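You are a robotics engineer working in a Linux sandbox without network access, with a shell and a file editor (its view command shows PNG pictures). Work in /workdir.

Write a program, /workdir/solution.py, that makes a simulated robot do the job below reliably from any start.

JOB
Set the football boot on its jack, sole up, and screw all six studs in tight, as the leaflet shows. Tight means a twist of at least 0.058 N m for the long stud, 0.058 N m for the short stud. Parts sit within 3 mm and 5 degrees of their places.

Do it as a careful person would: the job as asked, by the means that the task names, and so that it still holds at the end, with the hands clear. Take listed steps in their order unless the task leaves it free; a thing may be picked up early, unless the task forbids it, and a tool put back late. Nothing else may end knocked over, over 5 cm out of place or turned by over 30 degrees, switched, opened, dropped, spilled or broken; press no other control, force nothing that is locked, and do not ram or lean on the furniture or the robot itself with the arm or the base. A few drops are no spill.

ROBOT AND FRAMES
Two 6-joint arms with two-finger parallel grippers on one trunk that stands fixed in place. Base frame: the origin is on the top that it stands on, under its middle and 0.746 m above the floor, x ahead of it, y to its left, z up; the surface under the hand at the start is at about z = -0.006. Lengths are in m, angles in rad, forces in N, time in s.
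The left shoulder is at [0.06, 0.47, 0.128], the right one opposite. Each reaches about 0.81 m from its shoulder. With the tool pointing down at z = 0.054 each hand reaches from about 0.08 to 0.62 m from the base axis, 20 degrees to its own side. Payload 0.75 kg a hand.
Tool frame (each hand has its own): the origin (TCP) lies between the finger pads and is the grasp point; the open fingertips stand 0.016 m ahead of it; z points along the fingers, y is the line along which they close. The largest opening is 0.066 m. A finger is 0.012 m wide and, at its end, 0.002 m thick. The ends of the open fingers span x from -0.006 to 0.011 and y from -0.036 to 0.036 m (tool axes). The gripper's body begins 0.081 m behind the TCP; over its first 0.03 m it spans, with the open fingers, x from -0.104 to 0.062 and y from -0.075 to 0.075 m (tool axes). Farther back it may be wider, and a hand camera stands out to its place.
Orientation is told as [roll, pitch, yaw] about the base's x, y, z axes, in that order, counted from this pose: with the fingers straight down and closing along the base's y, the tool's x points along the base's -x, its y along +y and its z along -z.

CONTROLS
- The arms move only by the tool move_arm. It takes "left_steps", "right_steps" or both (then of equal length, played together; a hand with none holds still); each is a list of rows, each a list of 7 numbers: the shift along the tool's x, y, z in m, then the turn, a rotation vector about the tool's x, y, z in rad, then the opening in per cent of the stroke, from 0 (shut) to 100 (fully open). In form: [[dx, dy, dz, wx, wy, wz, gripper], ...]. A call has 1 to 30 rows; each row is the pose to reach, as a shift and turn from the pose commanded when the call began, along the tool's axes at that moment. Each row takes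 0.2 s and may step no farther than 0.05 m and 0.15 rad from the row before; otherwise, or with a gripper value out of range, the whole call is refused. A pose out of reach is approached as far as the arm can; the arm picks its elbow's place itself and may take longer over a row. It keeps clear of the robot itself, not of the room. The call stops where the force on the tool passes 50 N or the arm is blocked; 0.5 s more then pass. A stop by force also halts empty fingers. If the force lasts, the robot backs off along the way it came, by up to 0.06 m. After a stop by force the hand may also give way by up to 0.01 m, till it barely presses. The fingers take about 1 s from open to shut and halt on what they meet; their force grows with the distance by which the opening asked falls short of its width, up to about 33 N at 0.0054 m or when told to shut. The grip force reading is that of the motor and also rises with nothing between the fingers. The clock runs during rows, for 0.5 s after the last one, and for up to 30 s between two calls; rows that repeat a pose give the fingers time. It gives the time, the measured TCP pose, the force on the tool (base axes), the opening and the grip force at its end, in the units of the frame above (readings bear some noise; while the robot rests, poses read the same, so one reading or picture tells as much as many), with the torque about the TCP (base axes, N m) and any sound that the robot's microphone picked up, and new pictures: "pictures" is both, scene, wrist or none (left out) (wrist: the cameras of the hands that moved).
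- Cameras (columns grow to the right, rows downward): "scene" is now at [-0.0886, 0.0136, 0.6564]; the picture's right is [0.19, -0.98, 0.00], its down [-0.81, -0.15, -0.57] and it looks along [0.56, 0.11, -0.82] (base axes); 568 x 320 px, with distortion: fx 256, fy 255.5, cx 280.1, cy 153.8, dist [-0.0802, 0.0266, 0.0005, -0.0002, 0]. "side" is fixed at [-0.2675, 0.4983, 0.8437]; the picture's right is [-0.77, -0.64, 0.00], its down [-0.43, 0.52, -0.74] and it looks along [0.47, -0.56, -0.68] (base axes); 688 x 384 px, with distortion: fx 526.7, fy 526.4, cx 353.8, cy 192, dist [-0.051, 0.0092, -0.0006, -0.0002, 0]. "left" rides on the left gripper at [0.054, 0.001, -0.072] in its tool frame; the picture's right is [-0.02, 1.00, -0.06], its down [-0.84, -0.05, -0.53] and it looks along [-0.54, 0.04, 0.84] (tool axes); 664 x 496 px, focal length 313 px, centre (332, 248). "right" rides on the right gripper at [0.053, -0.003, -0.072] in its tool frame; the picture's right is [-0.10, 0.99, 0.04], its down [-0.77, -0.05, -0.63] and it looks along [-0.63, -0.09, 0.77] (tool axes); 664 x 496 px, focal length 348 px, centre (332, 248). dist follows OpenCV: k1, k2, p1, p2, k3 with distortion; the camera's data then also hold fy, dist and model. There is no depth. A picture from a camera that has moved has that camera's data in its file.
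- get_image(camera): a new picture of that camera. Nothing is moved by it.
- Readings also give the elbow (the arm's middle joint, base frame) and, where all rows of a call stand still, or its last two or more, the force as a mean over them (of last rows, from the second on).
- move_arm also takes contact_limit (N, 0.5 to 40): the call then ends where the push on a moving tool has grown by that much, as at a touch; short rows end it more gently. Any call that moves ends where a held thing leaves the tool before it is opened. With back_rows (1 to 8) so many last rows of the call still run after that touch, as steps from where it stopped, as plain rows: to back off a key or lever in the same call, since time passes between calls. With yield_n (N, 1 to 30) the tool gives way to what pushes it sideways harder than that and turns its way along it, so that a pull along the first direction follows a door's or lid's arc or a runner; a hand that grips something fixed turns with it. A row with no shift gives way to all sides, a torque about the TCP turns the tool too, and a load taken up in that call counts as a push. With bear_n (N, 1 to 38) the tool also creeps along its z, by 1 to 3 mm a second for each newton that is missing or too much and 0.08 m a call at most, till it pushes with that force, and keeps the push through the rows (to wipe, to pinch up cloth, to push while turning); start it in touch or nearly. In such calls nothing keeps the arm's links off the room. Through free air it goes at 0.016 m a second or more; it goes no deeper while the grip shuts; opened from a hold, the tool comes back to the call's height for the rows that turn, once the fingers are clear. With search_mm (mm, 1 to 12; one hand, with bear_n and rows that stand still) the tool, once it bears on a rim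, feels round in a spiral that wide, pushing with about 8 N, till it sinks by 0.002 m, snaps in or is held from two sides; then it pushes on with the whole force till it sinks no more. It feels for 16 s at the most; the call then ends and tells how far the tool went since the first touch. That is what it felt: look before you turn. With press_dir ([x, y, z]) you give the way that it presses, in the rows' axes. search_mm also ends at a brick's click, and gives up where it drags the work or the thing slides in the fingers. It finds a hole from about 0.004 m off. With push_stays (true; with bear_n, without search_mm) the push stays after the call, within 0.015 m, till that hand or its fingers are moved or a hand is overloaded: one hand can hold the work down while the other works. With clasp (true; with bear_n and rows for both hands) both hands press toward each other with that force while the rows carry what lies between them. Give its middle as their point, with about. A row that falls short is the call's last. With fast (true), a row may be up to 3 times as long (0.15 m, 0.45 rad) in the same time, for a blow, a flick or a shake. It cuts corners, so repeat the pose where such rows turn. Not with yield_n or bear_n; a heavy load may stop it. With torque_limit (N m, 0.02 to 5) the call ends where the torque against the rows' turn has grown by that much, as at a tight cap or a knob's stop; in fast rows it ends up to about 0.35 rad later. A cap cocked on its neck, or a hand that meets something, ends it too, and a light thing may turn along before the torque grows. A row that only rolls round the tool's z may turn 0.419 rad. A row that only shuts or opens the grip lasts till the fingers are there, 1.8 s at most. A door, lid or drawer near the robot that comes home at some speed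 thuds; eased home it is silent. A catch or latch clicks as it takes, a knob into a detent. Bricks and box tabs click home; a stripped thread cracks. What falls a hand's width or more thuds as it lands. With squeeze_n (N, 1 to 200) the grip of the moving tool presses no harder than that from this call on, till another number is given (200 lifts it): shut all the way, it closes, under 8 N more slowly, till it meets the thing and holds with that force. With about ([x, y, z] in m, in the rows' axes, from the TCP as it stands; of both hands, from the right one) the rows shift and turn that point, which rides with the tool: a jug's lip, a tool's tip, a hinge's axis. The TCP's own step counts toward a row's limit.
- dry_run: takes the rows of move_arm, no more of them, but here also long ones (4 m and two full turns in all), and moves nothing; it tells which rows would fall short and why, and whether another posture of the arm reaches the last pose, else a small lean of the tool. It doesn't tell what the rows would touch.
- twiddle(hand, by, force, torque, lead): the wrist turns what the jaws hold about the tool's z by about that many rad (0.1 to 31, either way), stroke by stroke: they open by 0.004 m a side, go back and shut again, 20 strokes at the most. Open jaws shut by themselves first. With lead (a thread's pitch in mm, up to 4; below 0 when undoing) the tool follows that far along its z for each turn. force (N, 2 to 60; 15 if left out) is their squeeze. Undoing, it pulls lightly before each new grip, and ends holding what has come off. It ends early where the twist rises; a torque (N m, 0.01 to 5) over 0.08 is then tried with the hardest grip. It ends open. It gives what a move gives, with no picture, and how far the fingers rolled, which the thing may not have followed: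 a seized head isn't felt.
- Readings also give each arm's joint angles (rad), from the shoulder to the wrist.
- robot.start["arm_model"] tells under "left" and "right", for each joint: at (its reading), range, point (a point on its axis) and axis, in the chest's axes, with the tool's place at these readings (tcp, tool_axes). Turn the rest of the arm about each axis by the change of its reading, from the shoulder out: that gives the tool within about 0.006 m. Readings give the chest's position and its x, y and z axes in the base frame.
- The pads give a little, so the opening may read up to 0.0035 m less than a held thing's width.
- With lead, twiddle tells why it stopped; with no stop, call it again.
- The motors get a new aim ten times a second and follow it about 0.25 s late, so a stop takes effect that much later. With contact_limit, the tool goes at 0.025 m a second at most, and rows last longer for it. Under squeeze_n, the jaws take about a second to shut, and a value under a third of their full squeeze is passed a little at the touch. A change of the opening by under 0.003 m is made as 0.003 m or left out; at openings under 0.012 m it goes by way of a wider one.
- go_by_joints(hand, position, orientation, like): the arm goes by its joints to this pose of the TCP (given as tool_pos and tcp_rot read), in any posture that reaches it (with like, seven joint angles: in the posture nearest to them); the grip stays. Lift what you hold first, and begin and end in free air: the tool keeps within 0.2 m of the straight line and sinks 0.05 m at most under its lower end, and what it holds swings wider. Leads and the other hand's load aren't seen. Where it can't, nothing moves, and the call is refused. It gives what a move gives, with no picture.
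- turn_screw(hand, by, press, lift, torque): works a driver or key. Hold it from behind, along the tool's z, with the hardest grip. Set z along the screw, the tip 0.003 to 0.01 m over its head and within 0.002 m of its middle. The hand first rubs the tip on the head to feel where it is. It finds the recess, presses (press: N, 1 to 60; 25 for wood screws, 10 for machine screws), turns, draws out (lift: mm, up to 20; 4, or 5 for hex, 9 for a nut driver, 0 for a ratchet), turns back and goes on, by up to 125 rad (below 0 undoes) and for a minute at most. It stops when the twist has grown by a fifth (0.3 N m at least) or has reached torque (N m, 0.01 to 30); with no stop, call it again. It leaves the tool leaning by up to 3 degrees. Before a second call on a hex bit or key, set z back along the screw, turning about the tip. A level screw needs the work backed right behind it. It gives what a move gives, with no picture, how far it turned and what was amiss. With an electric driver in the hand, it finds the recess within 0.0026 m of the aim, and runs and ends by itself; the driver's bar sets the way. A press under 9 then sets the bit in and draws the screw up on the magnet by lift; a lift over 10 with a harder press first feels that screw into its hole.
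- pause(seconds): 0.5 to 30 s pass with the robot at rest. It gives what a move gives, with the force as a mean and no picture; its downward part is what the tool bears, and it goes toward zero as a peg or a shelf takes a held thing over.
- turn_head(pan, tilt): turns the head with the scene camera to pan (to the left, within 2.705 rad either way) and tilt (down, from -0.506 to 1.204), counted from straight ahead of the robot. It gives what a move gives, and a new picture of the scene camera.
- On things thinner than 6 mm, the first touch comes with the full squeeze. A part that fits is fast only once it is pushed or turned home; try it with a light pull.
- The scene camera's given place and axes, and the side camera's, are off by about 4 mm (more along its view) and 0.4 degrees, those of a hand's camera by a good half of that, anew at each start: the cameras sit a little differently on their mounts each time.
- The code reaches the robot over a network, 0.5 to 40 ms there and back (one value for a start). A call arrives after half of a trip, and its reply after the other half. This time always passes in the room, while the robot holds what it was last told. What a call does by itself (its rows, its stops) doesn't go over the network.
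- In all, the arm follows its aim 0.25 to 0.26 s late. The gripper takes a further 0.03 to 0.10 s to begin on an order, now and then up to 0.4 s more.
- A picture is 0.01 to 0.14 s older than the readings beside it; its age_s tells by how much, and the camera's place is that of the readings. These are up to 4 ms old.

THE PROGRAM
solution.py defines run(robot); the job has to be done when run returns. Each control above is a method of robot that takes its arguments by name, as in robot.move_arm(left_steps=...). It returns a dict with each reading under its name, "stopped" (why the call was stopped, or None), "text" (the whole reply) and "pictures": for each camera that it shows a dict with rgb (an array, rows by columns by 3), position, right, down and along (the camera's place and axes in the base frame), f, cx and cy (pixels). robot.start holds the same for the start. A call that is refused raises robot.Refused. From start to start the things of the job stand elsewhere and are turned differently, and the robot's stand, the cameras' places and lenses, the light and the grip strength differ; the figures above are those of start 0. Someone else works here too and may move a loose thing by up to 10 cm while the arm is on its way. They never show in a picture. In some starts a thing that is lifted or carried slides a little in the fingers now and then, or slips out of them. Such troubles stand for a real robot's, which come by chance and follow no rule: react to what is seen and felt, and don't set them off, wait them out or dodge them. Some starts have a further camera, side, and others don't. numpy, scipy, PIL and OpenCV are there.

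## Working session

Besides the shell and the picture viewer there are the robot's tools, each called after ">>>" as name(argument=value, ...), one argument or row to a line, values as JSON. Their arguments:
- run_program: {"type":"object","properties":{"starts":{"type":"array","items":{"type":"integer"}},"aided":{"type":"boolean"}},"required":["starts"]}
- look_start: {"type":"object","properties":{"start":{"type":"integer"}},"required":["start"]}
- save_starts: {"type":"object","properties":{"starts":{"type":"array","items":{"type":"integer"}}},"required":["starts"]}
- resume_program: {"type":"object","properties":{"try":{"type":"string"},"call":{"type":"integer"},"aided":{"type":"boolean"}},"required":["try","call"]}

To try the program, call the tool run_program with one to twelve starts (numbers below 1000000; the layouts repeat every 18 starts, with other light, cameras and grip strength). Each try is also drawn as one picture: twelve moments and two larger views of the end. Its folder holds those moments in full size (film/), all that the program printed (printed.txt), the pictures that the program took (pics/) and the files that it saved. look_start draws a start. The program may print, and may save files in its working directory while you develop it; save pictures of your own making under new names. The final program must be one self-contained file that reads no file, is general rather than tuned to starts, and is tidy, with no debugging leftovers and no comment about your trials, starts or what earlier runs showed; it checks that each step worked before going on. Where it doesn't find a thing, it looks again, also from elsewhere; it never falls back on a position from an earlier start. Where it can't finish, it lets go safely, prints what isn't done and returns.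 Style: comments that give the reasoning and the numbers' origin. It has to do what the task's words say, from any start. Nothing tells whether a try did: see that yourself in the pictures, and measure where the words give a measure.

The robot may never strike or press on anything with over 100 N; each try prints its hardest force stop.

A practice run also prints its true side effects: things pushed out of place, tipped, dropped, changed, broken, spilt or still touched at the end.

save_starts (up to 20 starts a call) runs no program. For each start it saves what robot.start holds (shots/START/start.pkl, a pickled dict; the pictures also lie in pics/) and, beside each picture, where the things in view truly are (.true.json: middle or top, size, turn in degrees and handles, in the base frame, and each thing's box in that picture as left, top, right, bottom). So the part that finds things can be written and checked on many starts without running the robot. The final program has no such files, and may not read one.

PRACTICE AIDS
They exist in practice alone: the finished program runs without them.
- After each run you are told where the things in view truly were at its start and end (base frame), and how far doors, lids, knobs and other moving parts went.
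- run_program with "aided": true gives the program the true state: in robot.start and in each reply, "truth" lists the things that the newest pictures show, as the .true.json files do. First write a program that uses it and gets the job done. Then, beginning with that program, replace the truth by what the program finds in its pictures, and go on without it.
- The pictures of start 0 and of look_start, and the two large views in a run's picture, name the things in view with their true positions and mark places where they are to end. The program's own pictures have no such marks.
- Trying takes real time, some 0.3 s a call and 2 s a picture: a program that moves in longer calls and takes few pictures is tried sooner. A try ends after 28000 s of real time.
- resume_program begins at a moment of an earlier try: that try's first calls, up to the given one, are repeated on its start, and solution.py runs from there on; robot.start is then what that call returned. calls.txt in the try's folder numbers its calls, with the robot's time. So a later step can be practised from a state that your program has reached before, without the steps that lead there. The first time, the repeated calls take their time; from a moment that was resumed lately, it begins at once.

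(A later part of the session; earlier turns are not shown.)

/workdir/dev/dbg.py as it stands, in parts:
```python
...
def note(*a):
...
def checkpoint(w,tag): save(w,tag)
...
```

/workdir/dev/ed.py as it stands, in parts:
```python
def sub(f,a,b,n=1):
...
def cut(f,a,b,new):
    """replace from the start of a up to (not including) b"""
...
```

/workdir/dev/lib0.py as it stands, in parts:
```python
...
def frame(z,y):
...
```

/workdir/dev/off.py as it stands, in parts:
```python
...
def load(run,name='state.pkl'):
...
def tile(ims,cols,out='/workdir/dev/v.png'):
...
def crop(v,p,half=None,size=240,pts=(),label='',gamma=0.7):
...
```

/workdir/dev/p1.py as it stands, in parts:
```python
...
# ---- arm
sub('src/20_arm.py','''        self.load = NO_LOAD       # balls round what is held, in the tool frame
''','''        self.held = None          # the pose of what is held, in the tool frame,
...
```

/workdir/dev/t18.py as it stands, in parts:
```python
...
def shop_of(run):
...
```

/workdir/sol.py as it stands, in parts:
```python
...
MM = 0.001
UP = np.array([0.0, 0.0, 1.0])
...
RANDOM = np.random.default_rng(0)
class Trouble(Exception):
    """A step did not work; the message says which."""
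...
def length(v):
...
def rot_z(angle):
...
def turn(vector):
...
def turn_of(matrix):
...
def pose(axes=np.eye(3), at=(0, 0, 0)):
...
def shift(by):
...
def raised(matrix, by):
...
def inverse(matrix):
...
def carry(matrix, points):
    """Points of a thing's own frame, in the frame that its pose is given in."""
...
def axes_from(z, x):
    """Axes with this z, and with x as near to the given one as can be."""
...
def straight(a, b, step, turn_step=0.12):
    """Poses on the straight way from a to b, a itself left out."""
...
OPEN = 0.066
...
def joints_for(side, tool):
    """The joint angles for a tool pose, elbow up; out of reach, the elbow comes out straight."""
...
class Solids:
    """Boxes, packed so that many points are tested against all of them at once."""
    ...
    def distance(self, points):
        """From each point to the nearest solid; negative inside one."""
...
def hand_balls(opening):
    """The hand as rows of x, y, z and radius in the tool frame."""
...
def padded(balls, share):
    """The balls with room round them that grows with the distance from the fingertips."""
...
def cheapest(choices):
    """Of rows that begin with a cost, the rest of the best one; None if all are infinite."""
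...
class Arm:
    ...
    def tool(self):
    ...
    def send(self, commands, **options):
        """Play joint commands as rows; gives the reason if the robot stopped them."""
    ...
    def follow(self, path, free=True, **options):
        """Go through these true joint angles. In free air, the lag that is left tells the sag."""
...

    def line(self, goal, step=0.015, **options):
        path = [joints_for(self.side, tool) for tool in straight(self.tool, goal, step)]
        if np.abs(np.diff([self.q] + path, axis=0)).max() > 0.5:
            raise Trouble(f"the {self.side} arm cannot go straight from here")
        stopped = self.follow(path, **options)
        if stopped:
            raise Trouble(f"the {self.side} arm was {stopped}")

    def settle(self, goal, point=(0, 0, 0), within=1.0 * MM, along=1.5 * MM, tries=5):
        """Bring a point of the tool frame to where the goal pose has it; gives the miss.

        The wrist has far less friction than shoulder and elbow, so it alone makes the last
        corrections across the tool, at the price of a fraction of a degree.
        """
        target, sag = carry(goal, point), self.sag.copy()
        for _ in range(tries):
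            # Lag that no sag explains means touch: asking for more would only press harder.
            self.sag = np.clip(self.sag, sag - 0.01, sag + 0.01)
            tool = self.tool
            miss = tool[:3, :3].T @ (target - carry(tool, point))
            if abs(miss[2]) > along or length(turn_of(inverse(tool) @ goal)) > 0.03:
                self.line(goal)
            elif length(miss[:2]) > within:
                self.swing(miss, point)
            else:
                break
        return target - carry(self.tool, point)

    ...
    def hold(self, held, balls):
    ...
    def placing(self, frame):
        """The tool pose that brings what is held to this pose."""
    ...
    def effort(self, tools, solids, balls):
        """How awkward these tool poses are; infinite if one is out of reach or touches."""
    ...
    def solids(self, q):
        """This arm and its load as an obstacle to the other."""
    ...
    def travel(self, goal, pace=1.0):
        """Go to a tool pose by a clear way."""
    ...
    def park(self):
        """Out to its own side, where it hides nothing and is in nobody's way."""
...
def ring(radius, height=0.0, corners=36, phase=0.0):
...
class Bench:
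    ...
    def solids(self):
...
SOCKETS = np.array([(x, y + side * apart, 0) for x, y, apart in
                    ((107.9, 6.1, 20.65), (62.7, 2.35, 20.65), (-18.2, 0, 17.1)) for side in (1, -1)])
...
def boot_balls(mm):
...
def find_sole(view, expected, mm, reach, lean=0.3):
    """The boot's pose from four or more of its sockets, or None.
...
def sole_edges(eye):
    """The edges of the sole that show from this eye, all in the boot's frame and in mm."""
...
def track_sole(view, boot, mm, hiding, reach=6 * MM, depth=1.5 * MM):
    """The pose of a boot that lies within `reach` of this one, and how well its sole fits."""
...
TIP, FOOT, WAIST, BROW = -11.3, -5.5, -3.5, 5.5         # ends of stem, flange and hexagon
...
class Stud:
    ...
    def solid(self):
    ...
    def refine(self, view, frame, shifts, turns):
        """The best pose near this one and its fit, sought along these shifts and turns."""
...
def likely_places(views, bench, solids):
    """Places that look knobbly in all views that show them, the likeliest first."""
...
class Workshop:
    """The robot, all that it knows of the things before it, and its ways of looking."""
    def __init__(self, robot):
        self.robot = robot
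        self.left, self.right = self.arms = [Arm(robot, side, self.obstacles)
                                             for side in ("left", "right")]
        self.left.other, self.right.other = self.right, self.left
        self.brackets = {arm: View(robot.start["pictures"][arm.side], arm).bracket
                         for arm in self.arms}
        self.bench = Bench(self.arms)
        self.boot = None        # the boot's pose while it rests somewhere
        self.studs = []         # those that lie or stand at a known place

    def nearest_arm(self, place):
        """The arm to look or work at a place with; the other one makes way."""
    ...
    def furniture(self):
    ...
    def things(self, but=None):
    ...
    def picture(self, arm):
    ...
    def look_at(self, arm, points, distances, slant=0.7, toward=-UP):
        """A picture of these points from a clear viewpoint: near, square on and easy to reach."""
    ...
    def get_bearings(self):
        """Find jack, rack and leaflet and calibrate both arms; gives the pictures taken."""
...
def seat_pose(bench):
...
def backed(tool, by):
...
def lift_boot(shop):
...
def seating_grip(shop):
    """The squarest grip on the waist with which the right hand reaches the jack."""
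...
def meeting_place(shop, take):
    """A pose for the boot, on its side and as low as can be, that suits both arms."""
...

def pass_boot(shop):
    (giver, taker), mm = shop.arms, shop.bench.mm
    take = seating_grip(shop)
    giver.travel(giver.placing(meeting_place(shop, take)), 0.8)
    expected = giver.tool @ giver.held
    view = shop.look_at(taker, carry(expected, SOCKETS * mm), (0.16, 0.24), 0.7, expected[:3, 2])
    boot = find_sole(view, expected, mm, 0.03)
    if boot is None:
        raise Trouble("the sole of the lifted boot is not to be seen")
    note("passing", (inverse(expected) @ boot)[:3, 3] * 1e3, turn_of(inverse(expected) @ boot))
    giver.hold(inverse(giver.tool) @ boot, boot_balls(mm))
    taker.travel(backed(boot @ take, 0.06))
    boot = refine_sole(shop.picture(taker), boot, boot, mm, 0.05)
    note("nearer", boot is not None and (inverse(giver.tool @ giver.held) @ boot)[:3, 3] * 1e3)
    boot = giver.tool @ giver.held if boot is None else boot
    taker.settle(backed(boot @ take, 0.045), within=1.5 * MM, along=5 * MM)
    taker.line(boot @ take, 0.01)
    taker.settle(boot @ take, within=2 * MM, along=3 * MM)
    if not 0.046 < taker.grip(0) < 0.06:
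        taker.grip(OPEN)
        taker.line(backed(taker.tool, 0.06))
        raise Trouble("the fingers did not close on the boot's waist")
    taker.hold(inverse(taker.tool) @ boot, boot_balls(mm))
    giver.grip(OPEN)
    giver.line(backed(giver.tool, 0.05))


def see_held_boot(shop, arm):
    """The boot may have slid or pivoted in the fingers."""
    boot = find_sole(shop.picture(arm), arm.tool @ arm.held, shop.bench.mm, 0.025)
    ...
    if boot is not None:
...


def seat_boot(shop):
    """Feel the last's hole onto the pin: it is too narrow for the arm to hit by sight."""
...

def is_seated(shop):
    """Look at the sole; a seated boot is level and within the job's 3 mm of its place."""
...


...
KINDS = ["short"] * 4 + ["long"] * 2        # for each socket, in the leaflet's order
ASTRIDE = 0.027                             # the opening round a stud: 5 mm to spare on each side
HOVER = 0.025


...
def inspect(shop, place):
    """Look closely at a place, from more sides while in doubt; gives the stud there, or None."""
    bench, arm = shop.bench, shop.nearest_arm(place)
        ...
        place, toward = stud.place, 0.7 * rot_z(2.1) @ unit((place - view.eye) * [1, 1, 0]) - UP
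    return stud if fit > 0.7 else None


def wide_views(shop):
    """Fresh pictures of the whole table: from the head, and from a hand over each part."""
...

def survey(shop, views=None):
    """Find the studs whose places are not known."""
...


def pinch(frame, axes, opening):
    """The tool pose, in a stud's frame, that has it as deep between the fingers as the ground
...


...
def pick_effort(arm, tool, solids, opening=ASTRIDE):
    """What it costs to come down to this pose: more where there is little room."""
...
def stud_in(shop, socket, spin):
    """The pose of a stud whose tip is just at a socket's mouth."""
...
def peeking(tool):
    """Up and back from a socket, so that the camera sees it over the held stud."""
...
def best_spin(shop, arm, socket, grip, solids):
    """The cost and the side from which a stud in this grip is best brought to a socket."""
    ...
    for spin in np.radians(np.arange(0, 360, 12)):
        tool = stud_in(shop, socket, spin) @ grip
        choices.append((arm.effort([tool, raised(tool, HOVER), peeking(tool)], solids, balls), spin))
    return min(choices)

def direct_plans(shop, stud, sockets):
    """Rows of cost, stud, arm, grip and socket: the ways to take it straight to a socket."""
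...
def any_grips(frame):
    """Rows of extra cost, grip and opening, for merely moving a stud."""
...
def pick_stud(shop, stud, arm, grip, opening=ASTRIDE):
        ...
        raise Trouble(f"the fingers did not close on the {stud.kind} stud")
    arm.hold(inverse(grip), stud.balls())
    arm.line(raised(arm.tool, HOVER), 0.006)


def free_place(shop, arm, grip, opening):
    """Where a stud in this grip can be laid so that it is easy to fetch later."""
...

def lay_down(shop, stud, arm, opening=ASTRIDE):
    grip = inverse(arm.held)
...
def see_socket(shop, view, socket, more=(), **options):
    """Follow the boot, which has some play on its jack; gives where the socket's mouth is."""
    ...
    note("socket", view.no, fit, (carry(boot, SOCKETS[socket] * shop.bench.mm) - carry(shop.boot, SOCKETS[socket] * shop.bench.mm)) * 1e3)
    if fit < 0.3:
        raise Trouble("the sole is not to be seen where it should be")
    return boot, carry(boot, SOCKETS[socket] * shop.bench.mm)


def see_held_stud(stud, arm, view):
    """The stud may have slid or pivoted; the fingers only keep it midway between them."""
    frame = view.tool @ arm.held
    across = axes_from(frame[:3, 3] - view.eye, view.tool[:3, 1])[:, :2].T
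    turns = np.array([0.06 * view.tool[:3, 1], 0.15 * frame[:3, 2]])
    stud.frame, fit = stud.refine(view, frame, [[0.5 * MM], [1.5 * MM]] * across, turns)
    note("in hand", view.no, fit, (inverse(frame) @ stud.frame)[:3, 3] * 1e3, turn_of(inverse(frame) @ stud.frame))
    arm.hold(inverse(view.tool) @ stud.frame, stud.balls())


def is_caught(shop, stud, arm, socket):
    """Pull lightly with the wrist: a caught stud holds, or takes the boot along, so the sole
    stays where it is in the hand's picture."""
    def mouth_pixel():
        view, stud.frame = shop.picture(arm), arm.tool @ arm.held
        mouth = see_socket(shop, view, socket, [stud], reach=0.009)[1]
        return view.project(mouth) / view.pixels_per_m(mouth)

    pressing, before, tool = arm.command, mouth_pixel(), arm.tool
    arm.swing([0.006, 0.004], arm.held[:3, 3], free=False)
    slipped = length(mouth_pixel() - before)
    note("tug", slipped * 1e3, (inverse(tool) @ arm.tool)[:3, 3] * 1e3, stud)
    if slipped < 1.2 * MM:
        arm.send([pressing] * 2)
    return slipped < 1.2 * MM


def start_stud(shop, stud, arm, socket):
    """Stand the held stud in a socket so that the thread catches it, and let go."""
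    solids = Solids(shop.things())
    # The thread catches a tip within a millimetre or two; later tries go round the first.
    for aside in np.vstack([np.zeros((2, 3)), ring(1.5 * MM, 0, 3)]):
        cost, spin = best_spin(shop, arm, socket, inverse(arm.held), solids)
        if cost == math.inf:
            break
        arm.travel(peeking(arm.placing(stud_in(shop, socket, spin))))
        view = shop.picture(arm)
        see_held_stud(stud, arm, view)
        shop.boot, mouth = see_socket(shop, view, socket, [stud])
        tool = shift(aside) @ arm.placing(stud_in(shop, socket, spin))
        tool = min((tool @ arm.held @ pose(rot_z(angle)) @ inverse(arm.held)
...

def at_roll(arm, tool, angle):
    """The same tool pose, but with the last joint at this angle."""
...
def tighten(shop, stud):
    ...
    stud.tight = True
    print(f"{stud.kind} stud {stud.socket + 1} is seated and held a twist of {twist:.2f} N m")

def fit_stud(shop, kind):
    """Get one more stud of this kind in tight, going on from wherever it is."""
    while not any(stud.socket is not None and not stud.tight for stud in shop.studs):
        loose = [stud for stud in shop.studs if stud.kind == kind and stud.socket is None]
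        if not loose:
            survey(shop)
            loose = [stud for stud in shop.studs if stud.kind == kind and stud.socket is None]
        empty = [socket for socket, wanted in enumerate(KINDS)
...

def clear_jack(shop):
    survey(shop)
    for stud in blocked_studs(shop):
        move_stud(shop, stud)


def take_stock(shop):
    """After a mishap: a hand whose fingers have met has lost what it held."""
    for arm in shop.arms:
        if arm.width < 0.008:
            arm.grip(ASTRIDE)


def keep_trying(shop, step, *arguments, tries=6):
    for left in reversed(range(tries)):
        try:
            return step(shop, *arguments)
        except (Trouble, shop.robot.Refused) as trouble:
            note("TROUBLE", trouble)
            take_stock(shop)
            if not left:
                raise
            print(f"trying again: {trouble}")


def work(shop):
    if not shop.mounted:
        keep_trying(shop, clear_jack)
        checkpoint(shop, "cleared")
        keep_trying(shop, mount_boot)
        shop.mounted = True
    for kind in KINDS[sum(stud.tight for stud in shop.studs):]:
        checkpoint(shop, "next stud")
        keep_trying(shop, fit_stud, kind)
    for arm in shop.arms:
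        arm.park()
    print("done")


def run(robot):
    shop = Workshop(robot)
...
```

View /workdir/dev/v.png

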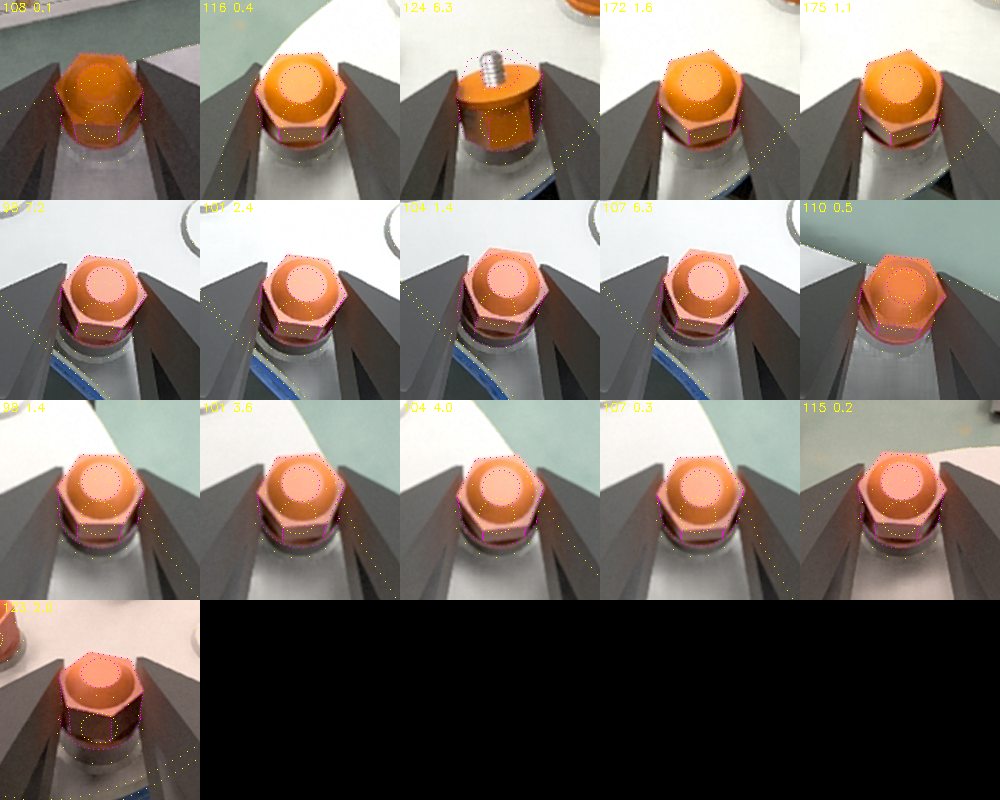

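```bash
cd /workdir && awk '$1>=283 && $1<=330' runs/020_start2/log.txt | cut -c1-150 | head -40; awk '$1>=548 && $1<=556' runs/020_start2/log.txt | cut -c1-150; cat > dev/t20.py <<'EOF'
from off import *
for run,ks in (('020_start1',range(97,112)),('020_start2',list(range(97,109))+[122,123,124,125])):
    S=pickle.load(open('/workdir/runs/%s/state.pkl'%run,'rb'))
    for k in ks:
        T=S['pics'][k]['truth']; tb=[t for t in T if 'boot' in t['name']][0]; ts=max([t for t in T if 'stud' in t['name']],key=lambda t:t['centre'][2])
        print(run[-1],k,tb['centre'],tb['yaw'],tb['tilt'],ts['centre'],ts['yaw'],ts['tilt'],{a:b for a,b in ts.items() if a not in('name','centre','yaw','tilt','size','box','foot_top_z')})
EOF
cd dev; python3 t20.py | cut -c1-170
```

```text
 284  541 down [-0.04 -0.05 -0.26] [0.02 0.11 0.45] w14.8 g33 F[0.2 2.3 4.6] T[ 0.11  0.02 -0.06]  sag[-2. -6.  1. 10. -3. -2.]
 285  542 socket 98 0.713 [-0.15  0.15 -0.06]
 287  544 socket 99 0.726 [-1.6   1.74  0.45]
 287  544 tug 1.437 [ 1.16  2.82 -0.22] est y-54 t1 | truth ('short', [0.224, -0.006, 0.115], 37.0, 1)
 290  548 in hand 100 0.402 [ 0.1  -0.35  0.15] [-0.03 -0.    0.13]
 290  548 socket 100 0.705 [-1.98  1.01 -0.21]
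 296  555 down [ 0.04  0.27 -0.  ] [-0.4  -0.88  0.44] w14.8 g32 F[-0.7  0.9  4.5] T[ 0.2   0.12 -0.06]  sag[-5. -9.  1.  7. -6. -6.]
 297  557 socket 101 0.715 [ 0.6  -0.56  0.17]
 299  559 socket 102 0.719 [ 0.04 -0.05 -0.01]
 299  559 tug 3.591 [ 2.59  2.29 -0.81] est y-47 t1 | truth ('short', [0.222, -0.006, 0.116], 42.0, 1)
 302  562 in hand 103 0.396 [ 0.09  0.94 -0.36] [-0.03  0.    0.04]
 302  562 socket 103 0.699 [-0.13 -0.07 -0.21]
 306  568 down [-0.23 -0.4  -0.7 ] [ 0.94 -0.58  0.34] w14.8 g33 F[1.  0.5 2.2] T[ 0.16  0.05 -0.04]  sag[ -4. -12.   1.   9.  -3.  -1.]
 307  569 socket 104 0.714 [ 0.76 -0.71  0.23]
 309  572 socket 105 0.726 [0.04 0.01 0.17]
 309  572 tug 4.004 [ 2.68  3.26 -1.22] est y-53 t1 | truth ('short', [0.222, -0.005, 0.116], 35.0, 1)
 312  575 in hand 106 0.375 [-0.35 -0.13  0.07] [-0.03  0.01 -0.04]
 312  576 socket 106 0.687 [ 0.22 -0.02  0.26]
 317  582 down [0.83 0.05 0.47] [-0.32  0.14  0.22] w14.8 g33 F[-0.9 -0.3  4.1] T[0.04 0.1  0.  ]  sag[-2. -5. -2.  9. -4. -4.]
 318  583 socket 107 0.726 [ 0.52  0.25 -0.03]
 320  585 socket 108 0.731 [0.18 1.31 1.06]
 320  585 tug 0.276 [-0.1   0.45 -1.18] est y-46 t1 | truth ('short', [0.225, -0.006, 0.114], 41.0, 1)
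 323  588 checkpoint 323 started
 327  593 socket 109 0.709 [0.49 1.13 0.62]
 327  593 socket 110 0.684 [-0.13 -0.51  0.19]
 327  593 standing 109 0.487 0.510 [-0.36 -0.16 10.45] gap 5.107 -0.000 est y71 t0 | truth ('short', [0.224, -0.007, 0.113], 42.0, 0)
 548  856 down [ 0.26 -0.3  -0.27] [ 0.25 -0.85 -0.18] w14.4 g33 F[-3.1 -5.1  6. ] T[-0.04 -0.19 -0.01]  sag[  2.   1.  -5. -10.  -3.  11.]
 549  857 socket 123 0.558 [ 0.14 -0.62  0.37]
 551  859 socket 124 0.578 [-0.03  0.74  0.14]
 551  859 tug 2.029 [1.46 0.96 0.13] est y-149 t1 | truth ('short', [0.25, -0.057, 0.114], -78.0, 0)
 554  863 in hand 125 0.320 [-0.04 -0.2   0.28] [-0.05 -0.    0.56]
 554  863 socket 125 0.184 [ 1.91 -0.96 -0.49]
 554  863 TROUBLE the sole is not to be seen where it should be
 554  863 plan right 1 slant 40.000
1 97 [0.329, 0.041, 0.058] -89.0 0 [0.37, 0.05, 0.13] 48.0 2 {}
1 98 [0.329, 0.041, 0.058] -89.0 0 [0.351, 0.026, 0.106] 47.0 3 {}
1 99 [0.329, 0.041, 0.058] -89.0 0 [0.345, 0.027, 0.111] 46.0 1 {}
1 100 [0.329, 0.041, 0.058] -89.0 0 [0.368, 0.049, 0.129] 49.0 3 {}
1 101 [0.329, 0.041, 0.058] -88.0 1 [0.351, 0.027, 0.105] 49.0 1 {}
1 102 [0.327, 0.042, 0.059] -92.0 1 [0.348, 0.027, 0.106] 49.0 1 {}
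1 103 [0.328, 0.041, 0.058] -90.0 0 [0.368, 0.05, 0.128] 50.0 1 {}
1 104 [0.329, 0.04, 0.058] -90.0 0 [0.351, 0.026, 0.105] 47.0 0 {}
1 105 [0.327, 0.042, 0.059] -92.0 1 [0.348, 0.027, 0.106] 46.0 1 {}
1 106 [0.328, 0.041, 0.058] -90.0 0 [0.366, 0.047, 0.124] 46.0 1 {}
1 107 [0.327, 0.041, 0.058] -90.0 2 [0.348, 0.026, 0.106] 46.0 2 {}
1 108 [0.327, 0.041, 0.058] -88.0 5 [0.345, 0.027, 0.109] 45.0 2 {}
1 109 [0.328, 0.041, 0.058] -90.0 0 [0.324, 0.019, 0.133] -167.0 3 {}
1 110 [0.328, 0.041, 0.058] -92.0 1 [0.349, 0.026, 0.105] -166.0 0 {}
1 111 [0.33, 0.04, 0.058] -89.0 0 [0.352, 0.026, 0.105] -166.0 0 {}
2 97 [0.247, 0.003, 0.065] -103.0 0 [0.254, 0.006, 0.129] 37.0 2 {}
2 98 [0.247, 0.003, 0.065] -103.0 0 [0.226, -0.008, 0.113] 37.0 0 {}
2 99 [0.245, 0.004, 0.065] -104.0 0 [0.224, -0.006, 0.115] 37.0 1 {}
2 100 [0.245, 0.004, 0.065] -104.0 0 [0.25, 0.009, 0.138] 37.0 1 {}
2 101 [0.246, 0.004, 0.065] -103.0 0 [0.224, -0.007, 0.113] 43.0 0 {}
2 102 [0.245, 0.004, 0.065] -104.0 0 [0.222, -0.006, 0.116] 42.0 1 {}
2 103 [0.245, 0.004, 0.065] -104.0 0 [0.25, 0.005, 0.137] 35.0 1 {}
2 104 [0.246, 0.003, 0.065] -103.0 1 [0.225, -0.007, 0.113] 36.0 1 {}
2 105 [0.245, 0.004, 0.065] -104.0 0 [0.222, -0.005, 0.116] 35.0 1 {}
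2 106 [0.245, 0.004, 0.065] -104.0 0 [0.245, 0.009, 0.137] 45.0 0 {}
2 107 [0.246, 0.004, 0.065] -105.0 0 [0.224, -0.007, 0.113] 42.0 0 {}
2 108 [0.245, 0.004, 0.065] -105.0 1 [0.225, -0.006, 0.114] 41.0 1 {}
2 122 [0.246, 0.004, 0.065] -105.0 0 [0.258, -0.081, 0.135] -61.0 0 {}
2 123 [0.245, 0.004, 0.065] -105.0 1 [0.249, -0.058, 0.113] -75.0 1 {}
2 124 [0.246, 0.004, 0.065] -104.0 0 [0.25, -0.057, 0.114] -78.0 0 {}
2 125 [0.245, -0.019, 0.082] -97.0 1 [0.257, -0.08, 0.13] -91.0 1 {}
```

```bash
cd /workdir
grep -E "socket (10[0-9]|9[78]) " runs/020_start1/log.txt | cut -c1-80; cat > dev/t19.py <<'EOF'
from off import *
ims=[]
w,V,S=load('020_start1'); mm=w.bench.mm
for k in (101,104,107):
    v=V[k]; a=v.arm; a.held=v.held; w.boot=v.boot; w.studs=[]
    s=Stud('short',v.tool@v.held,mm); f0=s.frame; see_held_stud(s,a,v); print(turn_of(inverse(f0)@s.frame),(s.place-f0[:3,3])*1e3,s.frame[:3,2])
    for _ in range(3):
        boot,fit=track_sole(v,v.boot,mm,Solids(w.bench.solids()+[s.solid()])); print(k,fit,(carry(boot,SOCKETS[3]*mm)-carry(v.boot,SOCKETS[3]*mm))*1e3,turn_of(inverse(v.boot)@boot))
    ims.append(crop(v,s.place,half=300,size=400,pts=[carry(boot,sole_edges(carry(inverse(boot),v.eye)/mm)[0]*mm)]))
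tile(ims,3)
EOF
cd dev && python3 t19.py
```

```text
 285  443 socket 97 0.668 [-1.03  0.22 -0.93]
 292  453 socket 98 0.670 [ 0.14 -0.2  -0.15]
 297  459 socket 100 0.665 [-0.06 -0.19  0.06]
 306  470 socket 101 0.647 [-0.19 -0.02 -0.31]
 308  472 socket 102 0.622 [-3.08  0.09  2.15]
 311  476 socket 103 0.666 [-1.77 -0.48 -0.18]
 320  487 socket 104 0.673 [ 1.54 -0.7   0.3 ]
 322  489 socket 105 0.645 [-0.96  0.2   1.94]
 325  493 socket 106 0.664 [ 0.59  0.41 -0.06]
 334  504 socket 107 0.610 [-1.86 -0.55 -0.22]
 336  506 socket 108 0.451 [-4.   -0.33 -2.  ]
 340  517 socket 109 0.713 [ 0.27 -0.63  0.97]
[ 0.01  0.   -0.  ] [ 0.05 -0.22  0.03] [-0.01 -0.    1.  ]
101 0.6468605460651564 [-0.19 -0.04 -0.32] [ 0.    0.   -0.01]
101 0.6470203777168287 [-0.19 -0.02 -0.33] [ 0.    0.   -0.01]
101 0.6468977835269842 [-0.19 -0.01 -0.32] [ 0.    0.   -0.01]
[ 0.16  0.   -0.03] [ 1.2   0.67 -0.46] [-0.1  -0.11  0.99]
104 0.6742725693907583 [ 1.53 -0.71  0.29] [ 0.    0.   -0.01]
104 0.6742023754883585 [ 1.53 -0.69  0.3 ] [ 0.    0.   -0.01]
104 0.6743672063370141 [ 1.55 -0.67  0.32] [ 0.    0.   -0.01]
[ 0.18  0.01 -0.01] [ 1.19  0.55 -0.39] [-0.12 -0.12  0.99]
107 0.6101414800017435 [-1.83 -0.52 -0.18] [ 0.  0. -0.]
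107 0.6101468617807851 [-1.83 -0.52 -0.18] [ 0.  0. -0.]
107 0.6100855056209146 [-1.84 -0.51 -0.21] [ 0.  0. -0.]
```

View /workdir/dev/v.png

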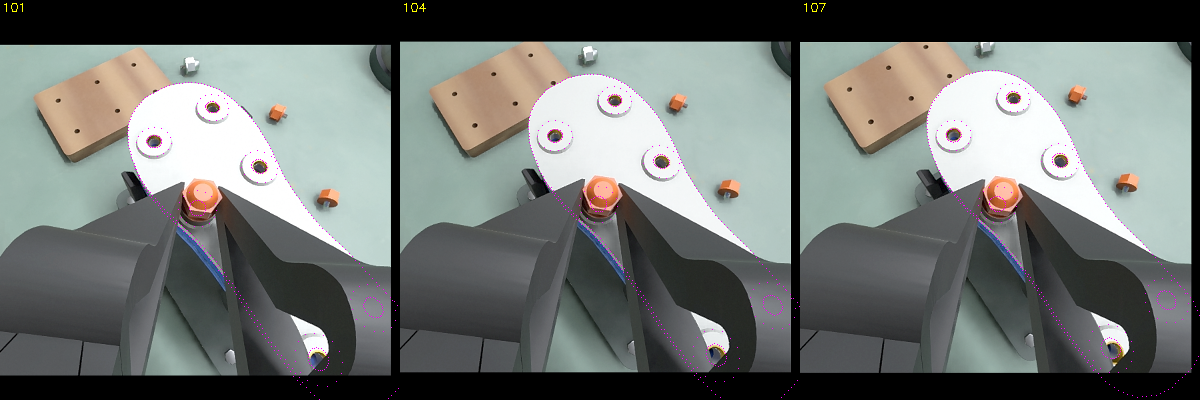

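```bash
cd /workdir && cat > /tmp/e.py <<'EOF'
import sys; sys.path.insert(0,'/workdir/dev')
from ed import *
f='src/70_workshop.py'
sub(f,'''        self.studs = []         # those that lie or stand at a known place
''','''        self.seated = False     # whether it was last seen sitting on its jack
        self.studs = []         # those that lie or stand at a known place
        self.in_hand = None     # the stud that is being carried
''')
f='src/80_mount.py'
cut(f,"def pass_boot","def see_held_boot",'''def take_boot(shop, boot):
    """Grip the boot, which is at this pose, by its waist with the right hand."""
    arm, mm, take = shop.right, shop.bench.mm, seating_grip(shop)
    arm.opening = OPEN
    arm.travel(backed(boot @ take, 0.06))
    expected = boot
    boot, fit = track_sole(shop.picture(arm), boot, mm, None)
    note("nearer", fit, (inverse(expected) @ boot)[:3, 3] * 1e3)
    if fit < 0.25:
        raise Trouble("the sole is no longer where it was seen")
    arm.settle(backed(boot @ take, 0.045), within=1.5 * MM, along=5 * MM)
    arm.line(boot @ take, 0.01)
    arm.settle(boot @ take, within=2 * MM, along=3 * MM)
    if not 0.046 < arm.grip(0) < 0.06:
        arm.grip(OPEN)
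        arm.line(backed(arm.tool, 0.06))
        raise Trouble("the fingers did not close on the boot's waist")
    arm.hold(inverse(arm.tool) @ boot, boot_balls(mm))
    shop.boot = None


def pass_boot(shop):
    (giver, taker), mm = shop.arms, shop.bench.mm
    giver.travel(giver.placing(meeting_place(shop, seating_grip(shop))), 0.8)
    expected = giver.tool @ giver.held
    view = shop.look_at(taker, carry(expected, SOCKETS * mm), (0.16, 0.24), 0.7, expected[:3, 2])
    boot = find_sole(view, expected, mm, 0.03)
    if boot is None:
        raise Trouble("the sole of the lifted boot is not to be seen")
    note("passing", (inverse(expected) @ boot)[:3, 3] * 1e3, turn_of(inverse(expected) @ boot))
    giver.hold(inverse(giver.tool) @ boot, boot_balls(mm))
    take_boot(shop, boot)
    giver.grip(OPEN)
    giver.line(backed(giver.tool, 0.05))


''')
cut(f,"def is_seated",None,'''def check_seat(shop):
    """Look for the sole over the jack; gives the boot's pose if it is there, seated or not."""
    mm, seat = shop.bench.mm, seat_pose(shop.bench)
    arm = shop.nearest_arm(seat[:3, 3])
    view = shop.look_at(arm, carry(seat, (SOCKETS - UP) * mm), (0.17, 0.25), 0.5)
    hiding = Solids(shop.bench.solids() + [stud.solid() for stud in shop.studs])
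    # Studs hide the sockets, which alone tell a tilt; the outline then has to fit a level sole.
    boot = find_sole(view, seat, mm, 0.03)
    boot, fit = track_sole(view, seat if boot is None else boot, mm, hiding)
    off = inverse(seat) @ boot
    note("seated", view.no, fit, off[:3, 3] * 1e3, turn_of(off))
    # Anywhere but down on the pin, the boot is off by far more than the camera errs.
    shop.seated = fit > 0.35 and length(off[:3, 3]) < 0.006 and length(turn_of(off)) < 0.07
    return boot if fit > 0.35 else None


def mount_boot(shop):
    """Go on from wherever the boot is: on the table, in either hand or askew on the jack."""
    if shop.left.held is None and shop.right.held is None:
        on_table = shop.boot is not None and shop.boot[2, 2] > 0
        boot = None if on_table else check_seat(shop)
        if boot is None:
            shop.boot = shop.boot if on_table else None
            lift_boot(shop)
        else:
            shop.boot = boot
            if shop.seated:
                return
            shop.left.park()
            take_boot(shop, boot)
    if shop.right.held is None:
        pass_boot(shop)
    seat_boot(shop)
    boot = check_seat(shop)
    if not shop.seated:
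        raise Trouble("the boot does not sit on its jack")
    shop.boot = pose(axes_from(-UP, boot[:3, 0]), boot[:3, 3])


''')
f='src/84_fetch.py'
cut(f,"def survey","def pinch",'''def survey(shop, views):
    """Inspect the likeliest places in these pictures till all studs are known."""
    in_vain = 0
    for place in likely_places(views, shop.bench, Solids(shop.furniture())):
        if len(shop.studs) == len(KINDS) or in_vain == 3:
            break
        if all(length((place - stud.place)[:2]) > 0.012 for stud in shop.studs if stud.socket is None):
            in_vain += not inspect(shop, place)


def find_missing(shop):
    if len(shop.studs) < len(KINDS):
        survey(shop, wide_views(shop))


''')
sub(f,"from more sides while in doubt; gives the stud there, or None.","from more sides while in doubt; tells if a stud was found.")
sub(f,"    return stud if fit > 0.7 else None\n","    if fit > 0.7:\n        shop.studs.append(stud)\n    return fit > 0.7\n")
sub(f,"""    arm.hold(inverse(grip), stud.balls())
    arm.line(raised(arm.tool, HOVER), 0.006)
""","""    arm.hold(inverse(grip), stud.balls())
    shop.in_hand = stud
    arm.line(raised(arm.tool, HOVER), 0.006)
""")
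cut(f,"def lay_down",None,'''def lay_down(shop, arm):
    stud, grip, opening = shop.in_hand, inverse(arm.held), arm.width + 0.012
    lying = pose(turn([math.pi / 2, 0, 0]))
    shallow = pinch(lying, grip[:3, :3], opening)
    stud.frame = free_place(shop, arm, shallow, opening)
    tool = max(stud.frame @ grip, stud.frame @ shallow, key=lambda tool: tool[2, 3])
    arm.travel(raised(tool, HOVER))
    arm.line(raised(tool, 0.004), 0.005)
    arm.settle(tool, arm.held[:3, 3], tries=2)
    arm.grip(opening)
    shop.in_hand = None
    arm.line(raised(arm.tool, 0.04), 0.006)
    inspect(shop, stud.place)


def nudge(shop, stud):
    """Push a stud that the fingers cannot get round into the open, with their tips nearly shut."""
    others, everything = Solids(shop.things(but=stud)), Solids(shop.things())
    balls = padded(hand_balls(PUSHING), 0.06) + [0, 0, 0, 1.2 * MM]
    around = np.vstack([ring(radius, 0, 12) for radius in (0.012, 0.02, 0.03)])
    choices = []
    for way in ring(1):
        track = stud.place + np.outer(np.linspace(0, 0.03, 7), way)
        gaps = others.distance(track)
        cramped = np.mean(others.distance(track[-1] + around) < 0.004)
        for _ in range(80 if gaps.min() > gaps[0] - MM else 0):
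            height, aside, lean = RANDOM.uniform([-0.006, -0.003, 0], [0.0045, 0.003, 1.1])
            axes = (turn(lean ** 2 * RANDOM.choice(ring(1))) @ axes_from(-UP, way)
                    @ rot_z(RANDOM.integers(4) * math.pi / 2))
            tool = pose(axes, stud.place + height * UP + aside * np.cross(UP, way))
            start, end = (shift(by * way) @ tool @ shift([-0.003, 0, -0.016]) for by in (-0.02, 0.018))
            for arm in shop.arms:
                cost = arm.effort([start, raised(start, HOVER)], everything, balls)
                if cost < math.inf:
                    cost += arm.effort(straight(start, end, 0.005) + [raised(end, HOVER)], others, balls)
                    choices.append((cost + 8 * cramped + 100 * (height + abs(aside)) + lean ** 2,
                                    arm, start, end, track[-1]))
    choice = cheapest(choices)
    if choice is None:
        return False
    arm, start, end, place = choice
    arm.other.park()
    arm.opening = PUSHING
    arm.travel(raised(start, HOVER))
    arm.line(raised(start, 0.004), 0.005)
    arm.settle(start, 0.016 * UP, along=MM)
    shop.studs.remove(stud)
    arm.line(end, 0.003)
    note("nudged", arm.side, (end - start)[:3, 3] * 1e3, (arm.tool - end)[:3, 3] * 1e3, start[:3, 2], stud)
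    arm.line(raised(end, HOVER), 0.006)
    inspect(shop, place)
    return True


def move_stud(shop, stud):
    """Get a stud that is hard to fetch to where it is easier; tells whether it was reached."""
    solids = Solids(shop.things(but=stud))
    choice = cheapest((extra + pick_effort(arm, stud.frame @ grip, solids, opening), arm, grip, opening)
                      for extra, grip, opening in any_grips(stud.frame) for arm in shop.arms)
    if choice is None:
        return nudge(shop, stud)
    pick_stud(shop, stud, *choice)
    lay_down(shop, choice[0])
    return True


def is_handy(shop, stud):
    """Whether it can be taken with ease to any of its sockets once the boot is on the jack."""
    standing, shop.boot = shop.boot, seat_pose(shop.bench)
    sockets = {socket for socket, kind in enumerate(KINDS) if kind == stud.kind}
    reached = {plan[-1] for plan in direct_plans(shop, stud, sockets) if plan[0] < 2.5}
    shop.boot = standing
    return reached == sockets


''')
sub(f,"HOVER = 0.025","PUSHING = 0.006                             # makes the two tips one square pusher\nHOVER = 0.025")
f='src/86_screw.py'
sub(f,'''    if fit < 0.3:
        raise Trouble("the sole is not''','''    if fit < 0.3:
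        shop.seated = False
        raise Trouble("the sole is not''')
cut(f,"def see_held_stud","def at_roll",'''def see_held_stud(stud, arm, view):
    """The stud may have slid or pivoted; the fingers only keep it midway between them."""
    frame = view.tool @ arm.held
    shifts = [[0.5 * MM], [1.5 * MM]] * axes_from(frame[:3, 3] - view.eye, view.tool[:3, 1])[:, :2].T
    turns = np.array([0.15 * frame[:3, 2], 0.08 * view.tool[:3, 1]])
    slid, fit = stud.refine(view, frame, shifts, turns[:1])
    pivoted, better = stud.refine(view, slid, shifts, turns)
    # Seen nearly end on, a tilt hardly shows, so it has to earn its place.
    stud.frame = pivoted if better > fit + 0.03 else slid
    note("in hand", view.no, fit, better, (inverse(frame) @ stud.frame)[:3, 3] * 1e3, turn_of(inverse(frame) @ pivoted), stud)
    arm.hold(inverse(view.tool) @ stud.frame, stud.balls())


def tip_to_mouth(shop, arm, socket, **options):
    """From the held stud's tip to the socket's mouth, in the axes of the line of sight."""
    stud, view = shop.in_hand, shop.picture(arm)
    see_held_stud(stud, arm, view)
    mouth = see_socket(shop, view, socket, [stud], **options)[1]
    return (mouth - carry(stud.frame, TIP * stud.mm * UP)) @ axes_from(mouth - view.eye, UP)


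def is_caught(shop, arm, socket):
    """A caught stud is seen on its socket's axis. In doubt, a short pull takes the boot along."""
    before, pressing = tip_to_mouth(shop, arm, socket), arm.command
    note("caught?", before * 1e3)
    if length(before[:2]) < 1.5 * MM:
        return True
    tool = arm.tool
    arm.line(raised(arm.tool, 0.005), 0.002, free=False)
    parted = length(tip_to_mouth(shop, arm, socket, depth=3 * MM) - before)
    note("pulled", parted * 1e3, (arm.tool - tool)[:3, 3] * 1e3)
    if parted < 2.5 * MM:
        arm.send([pressing] * 2)
    return parted < 2.5 * MM


def start_stud(shop, arm, socket):
    """Stand the held stud in a socket, turn it till the thread has caught it, and let go."""
    stud, solids = shop.in_hand, Solids(shop.things())
    # The socket's lead-in takes a tip that is a millimetre or two off; later tries go round.
    for aside in np.vstack([np.zeros((2, 3)), ring(1.5 * MM, 0, 3)]):
        cost, spin = best_spin(shop, arm, socket, inverse(arm.held), solids)
        if cost == math.inf:
            break
        arm.travel(peeking(arm.placing(stud_in(shop, socket, spin))))
        view = shop.picture(arm)
        see_held_stud(stud, arm, view)
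        shop.boot, mouth = see_socket(shop, view, socket, [stud])
        spin = min(spin + np.arange(-0.6, 0.61, 0.05), key=lambda spin: length(
            turn_of(inverse(stud.frame) @ stud_in(shop, socket, spin))))
        tool, turned = (shift(aside) @ arm.placing(stud_in(shop, socket, spin - by))
                        for by in (0, CATCH))
        tip = carry(arm.held, TIP * stud.mm * UP)
        arm.line(raised(tool, 0.016), 0.008)
        arm.line(raised(tool, 0.008), 0.003)
        miss = arm.settle(raised(tool, 0.005), tip, 0.6 * MM, MM)
        # The mouth's height is known to 2 mm; the soft arm turns the rest into a few newtons.
        arm.line(raised(tool, -0.005), 0.0015, free=False)
        note("down", miss * 1e3, (carry(arm.tool, tip) - mouth) * 1e3, arm)
        arm.through(straight(raised(tool, -0.005), raised(turned, -0.005), 1, 0.04), free=False)
        note("turned", (carry(arm.tool, tip) - mouth) * 1e3, arm)
        if is_caught(shop, arm, socket):
            stud.frame, stud.socket = stud_in(shop, socket, spin - CATCH), socket
            shop.studs.append(stud)
            shop.in_hand = None
            arm.grip(ASTRIDE)
            arm.line(raised(backed(arm.tool, 0.01), 0.02), 0.006)
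            return
        arm.line(raised(tool, HOVER), 0.006, free=False)
    raise Trouble(f"the thread does not catch the {stud.kind} stud")


''')
sub(f,"    while not any(stud.socket is not None and not stud.tight for stud in shop.studs):\n        loose = [stud for stud in shop.studs if stud.kind == kind and stud.socket is None]\n        if not loose:\n            survey(shop)\n",
"    if not shop.seated:\n        mount_boot(shop)\n    while not any(stud.socket is not None and not stud.tight for stud in shop.studs):\n        loose = [stud for stud in shop.studs if stud.kind == kind and stud.socket is None]\n        if not loose:\n            find_missing(shop)\n")
sub(f,"start_stud(shop, stud, arm, socket)\n        elif","start_stud(shop, arm, socket)\n        elif")
f='src/84_fetch.py'
sub(f,"HOVER = 0.025","HOVER = 0.025\nCATCH = 0.25                                # the turn with which the thread takes hold")
sub(f,'''        tool = stud_in(shop, socket, spin) @ grip
        choices.append((arm.effort([tool, raised(tool, HOVER), peeking(tool)], solids, balls), spin))''','''        tool, turned = (stud_in(shop, socket, spin - by) @ grip for by in (0, CATCH))
        choices.append((arm.effort([tool, turned, raised(tool, HOVER), peeking(tool)], solids, balls),
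                        spin))''')
f='src/20_arm.py'
cut(f,"    def line(","    def settle",'''    def through(self, tools, **options):
        path = [joints_for(self.side, tool) for tool in tools]
        if np.abs(np.diff([self.q] + path, axis=0)).max() > 0.5:
            raise Trouble(f"the {self.side} arm cannot go straight from here")
        stopped = self.follow(path, **options)
        if stopped:
            raise Trouble(f"the {self.side} arm was {stopped}")

    def line(self, goal, step=0.015, **options):
        self.through(straight(self.tool, goal, step), **options)

''')
f='src/90_run.py'
cut(f,"def clear_jack",None,'''def clear_jack(shop):
    """Lay out the studs that the boot would cover, or that lie awkwardly."""
    find_missing(shop)
    settled = []
    for _ in range(20):
        stud = next((stud for stud in shop.studs if stud not in settled), None)
        if stud is None:
            break
        if is_handy(shop, stud) or not move_stud(shop, stud):
            settled.append(stud)
        else:
            find_missing(shop)


def take_stock(shop):
    """After a mishap: fingers that meet have lost their load; a stud still held is laid down."""
    for arm in shop.arms:
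        if not arm.opening and arm.grip(0) < 0.003:
            arm.grip(ASTRIDE)
            shop.in_hand = None
        if shop.in_hand and arm.held is not None:
            lay_down(shop, arm)


def keep_trying(shop, step, *arguments, tries=8):
    for left in reversed(range(tries)):
        try:
            take_stock(shop)
            return step(shop, *arguments)
        except (Trouble, shop.robot.Refused) as trouble:
            note("TROUBLE", trouble)
            if not left:
                raise
            print(f"trying again: {trouble}")


def work(shop):
    if not shop.seated:
        keep_trying(shop, clear_jack)
        checkpoint(shop, "cleared")
        keep_trying(shop, mount_boot)
    for kind in KINDS[sum(stud.tight for stud in shop.studs):]:
        checkpoint(shop, "next stud")
        keep_trying(shop, fit_stud, kind)
    for arm in shop.arms:
        arm.park()
    print("done")


def run(robot):
    shop = Workshop(robot)
    survey(shop, shop.get_bearings())
    checkpoint(shop, "surveyed")
    work(shop)
''')
sub('src/86_screw.py','''    print(f"{stud.kind} stud {stud.socket + 1} is seated and held a twist of {twist:.2f} N m")''','''    note("TIGHT", stud.kind, stud.socket, twist)''')
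sub('src/90_run.py','''            print(f"trying again: {trouble}")\n''','')
EOF
python3 /tmp/e.py && ./build.sh dev/dbg.py && python3 -m pyflakes sol.py 2>&1 | grep -v "note\|checkpoint" | head; cat > dev/t21.py <<'EOF'
from t18 import *
import time
class Stop(Exception): pass
for run in ('025_start24','025_start29','025_start32'):
    w,views=shop_of(run)
    for s in w.studs:
        so=Solids(w.things(but=s))
        if cheapest((e+pick_effort(a,s.frame@g,so,o),a,g,o) for e,g,o in any_grips(s.frame) for a in w.arms) is None:
            old=sol.cheapest
            def spy(c):
                c=list(c); b=min(c,key=lambda x:x[0]); J=inverse(w.bench.jack); print(run,len(c),'%.2f'%b[0],b[1].side,'stud',carry(J,s.place)*1e3,'tips',carry(J@b[2],[.003,0,.016])*1e3,carry(J@b[3],[.003,0,.016])*1e3,(J@b[2])[:3,2],(J@b[2])[:3,1]); raise Stop
            sol.cheapest=spy; t0=time.time()
            try: nudge(w,s)
            except Stop: print(time.time()-t0)
            sol.cheapest=old
EOF
cd dev && python3 t21.py
```

```text
python3.13: No module named pyflakes
025_start24 185 0.32 left stud [-93.73  28.12   8.62] tips [-75.74  19.36  10.88] [-110.27   35.24   10.88] [-0.   -0.05 -1.  ] [-0.91  0.42 -0.02]
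1.210325002670288
025_start29 9 2.22 right stud [69.21 -3.25 16.39] tips [ 66.69 -23.16  16.73] [68.16 14.81 16.73] [-0.42 -0.06 -0.91] [ 0.02  1.   -0.07]
0.9604997634887695
025_start32 189 0.37 left stud [-103.5    16.46    7.3 ] tips [-85.39  24.95  10.94] [-119.71    8.65   10.94] [-0. -0. -1.] [-0.43  0.9   0.  ]
1.4008138179779053
```

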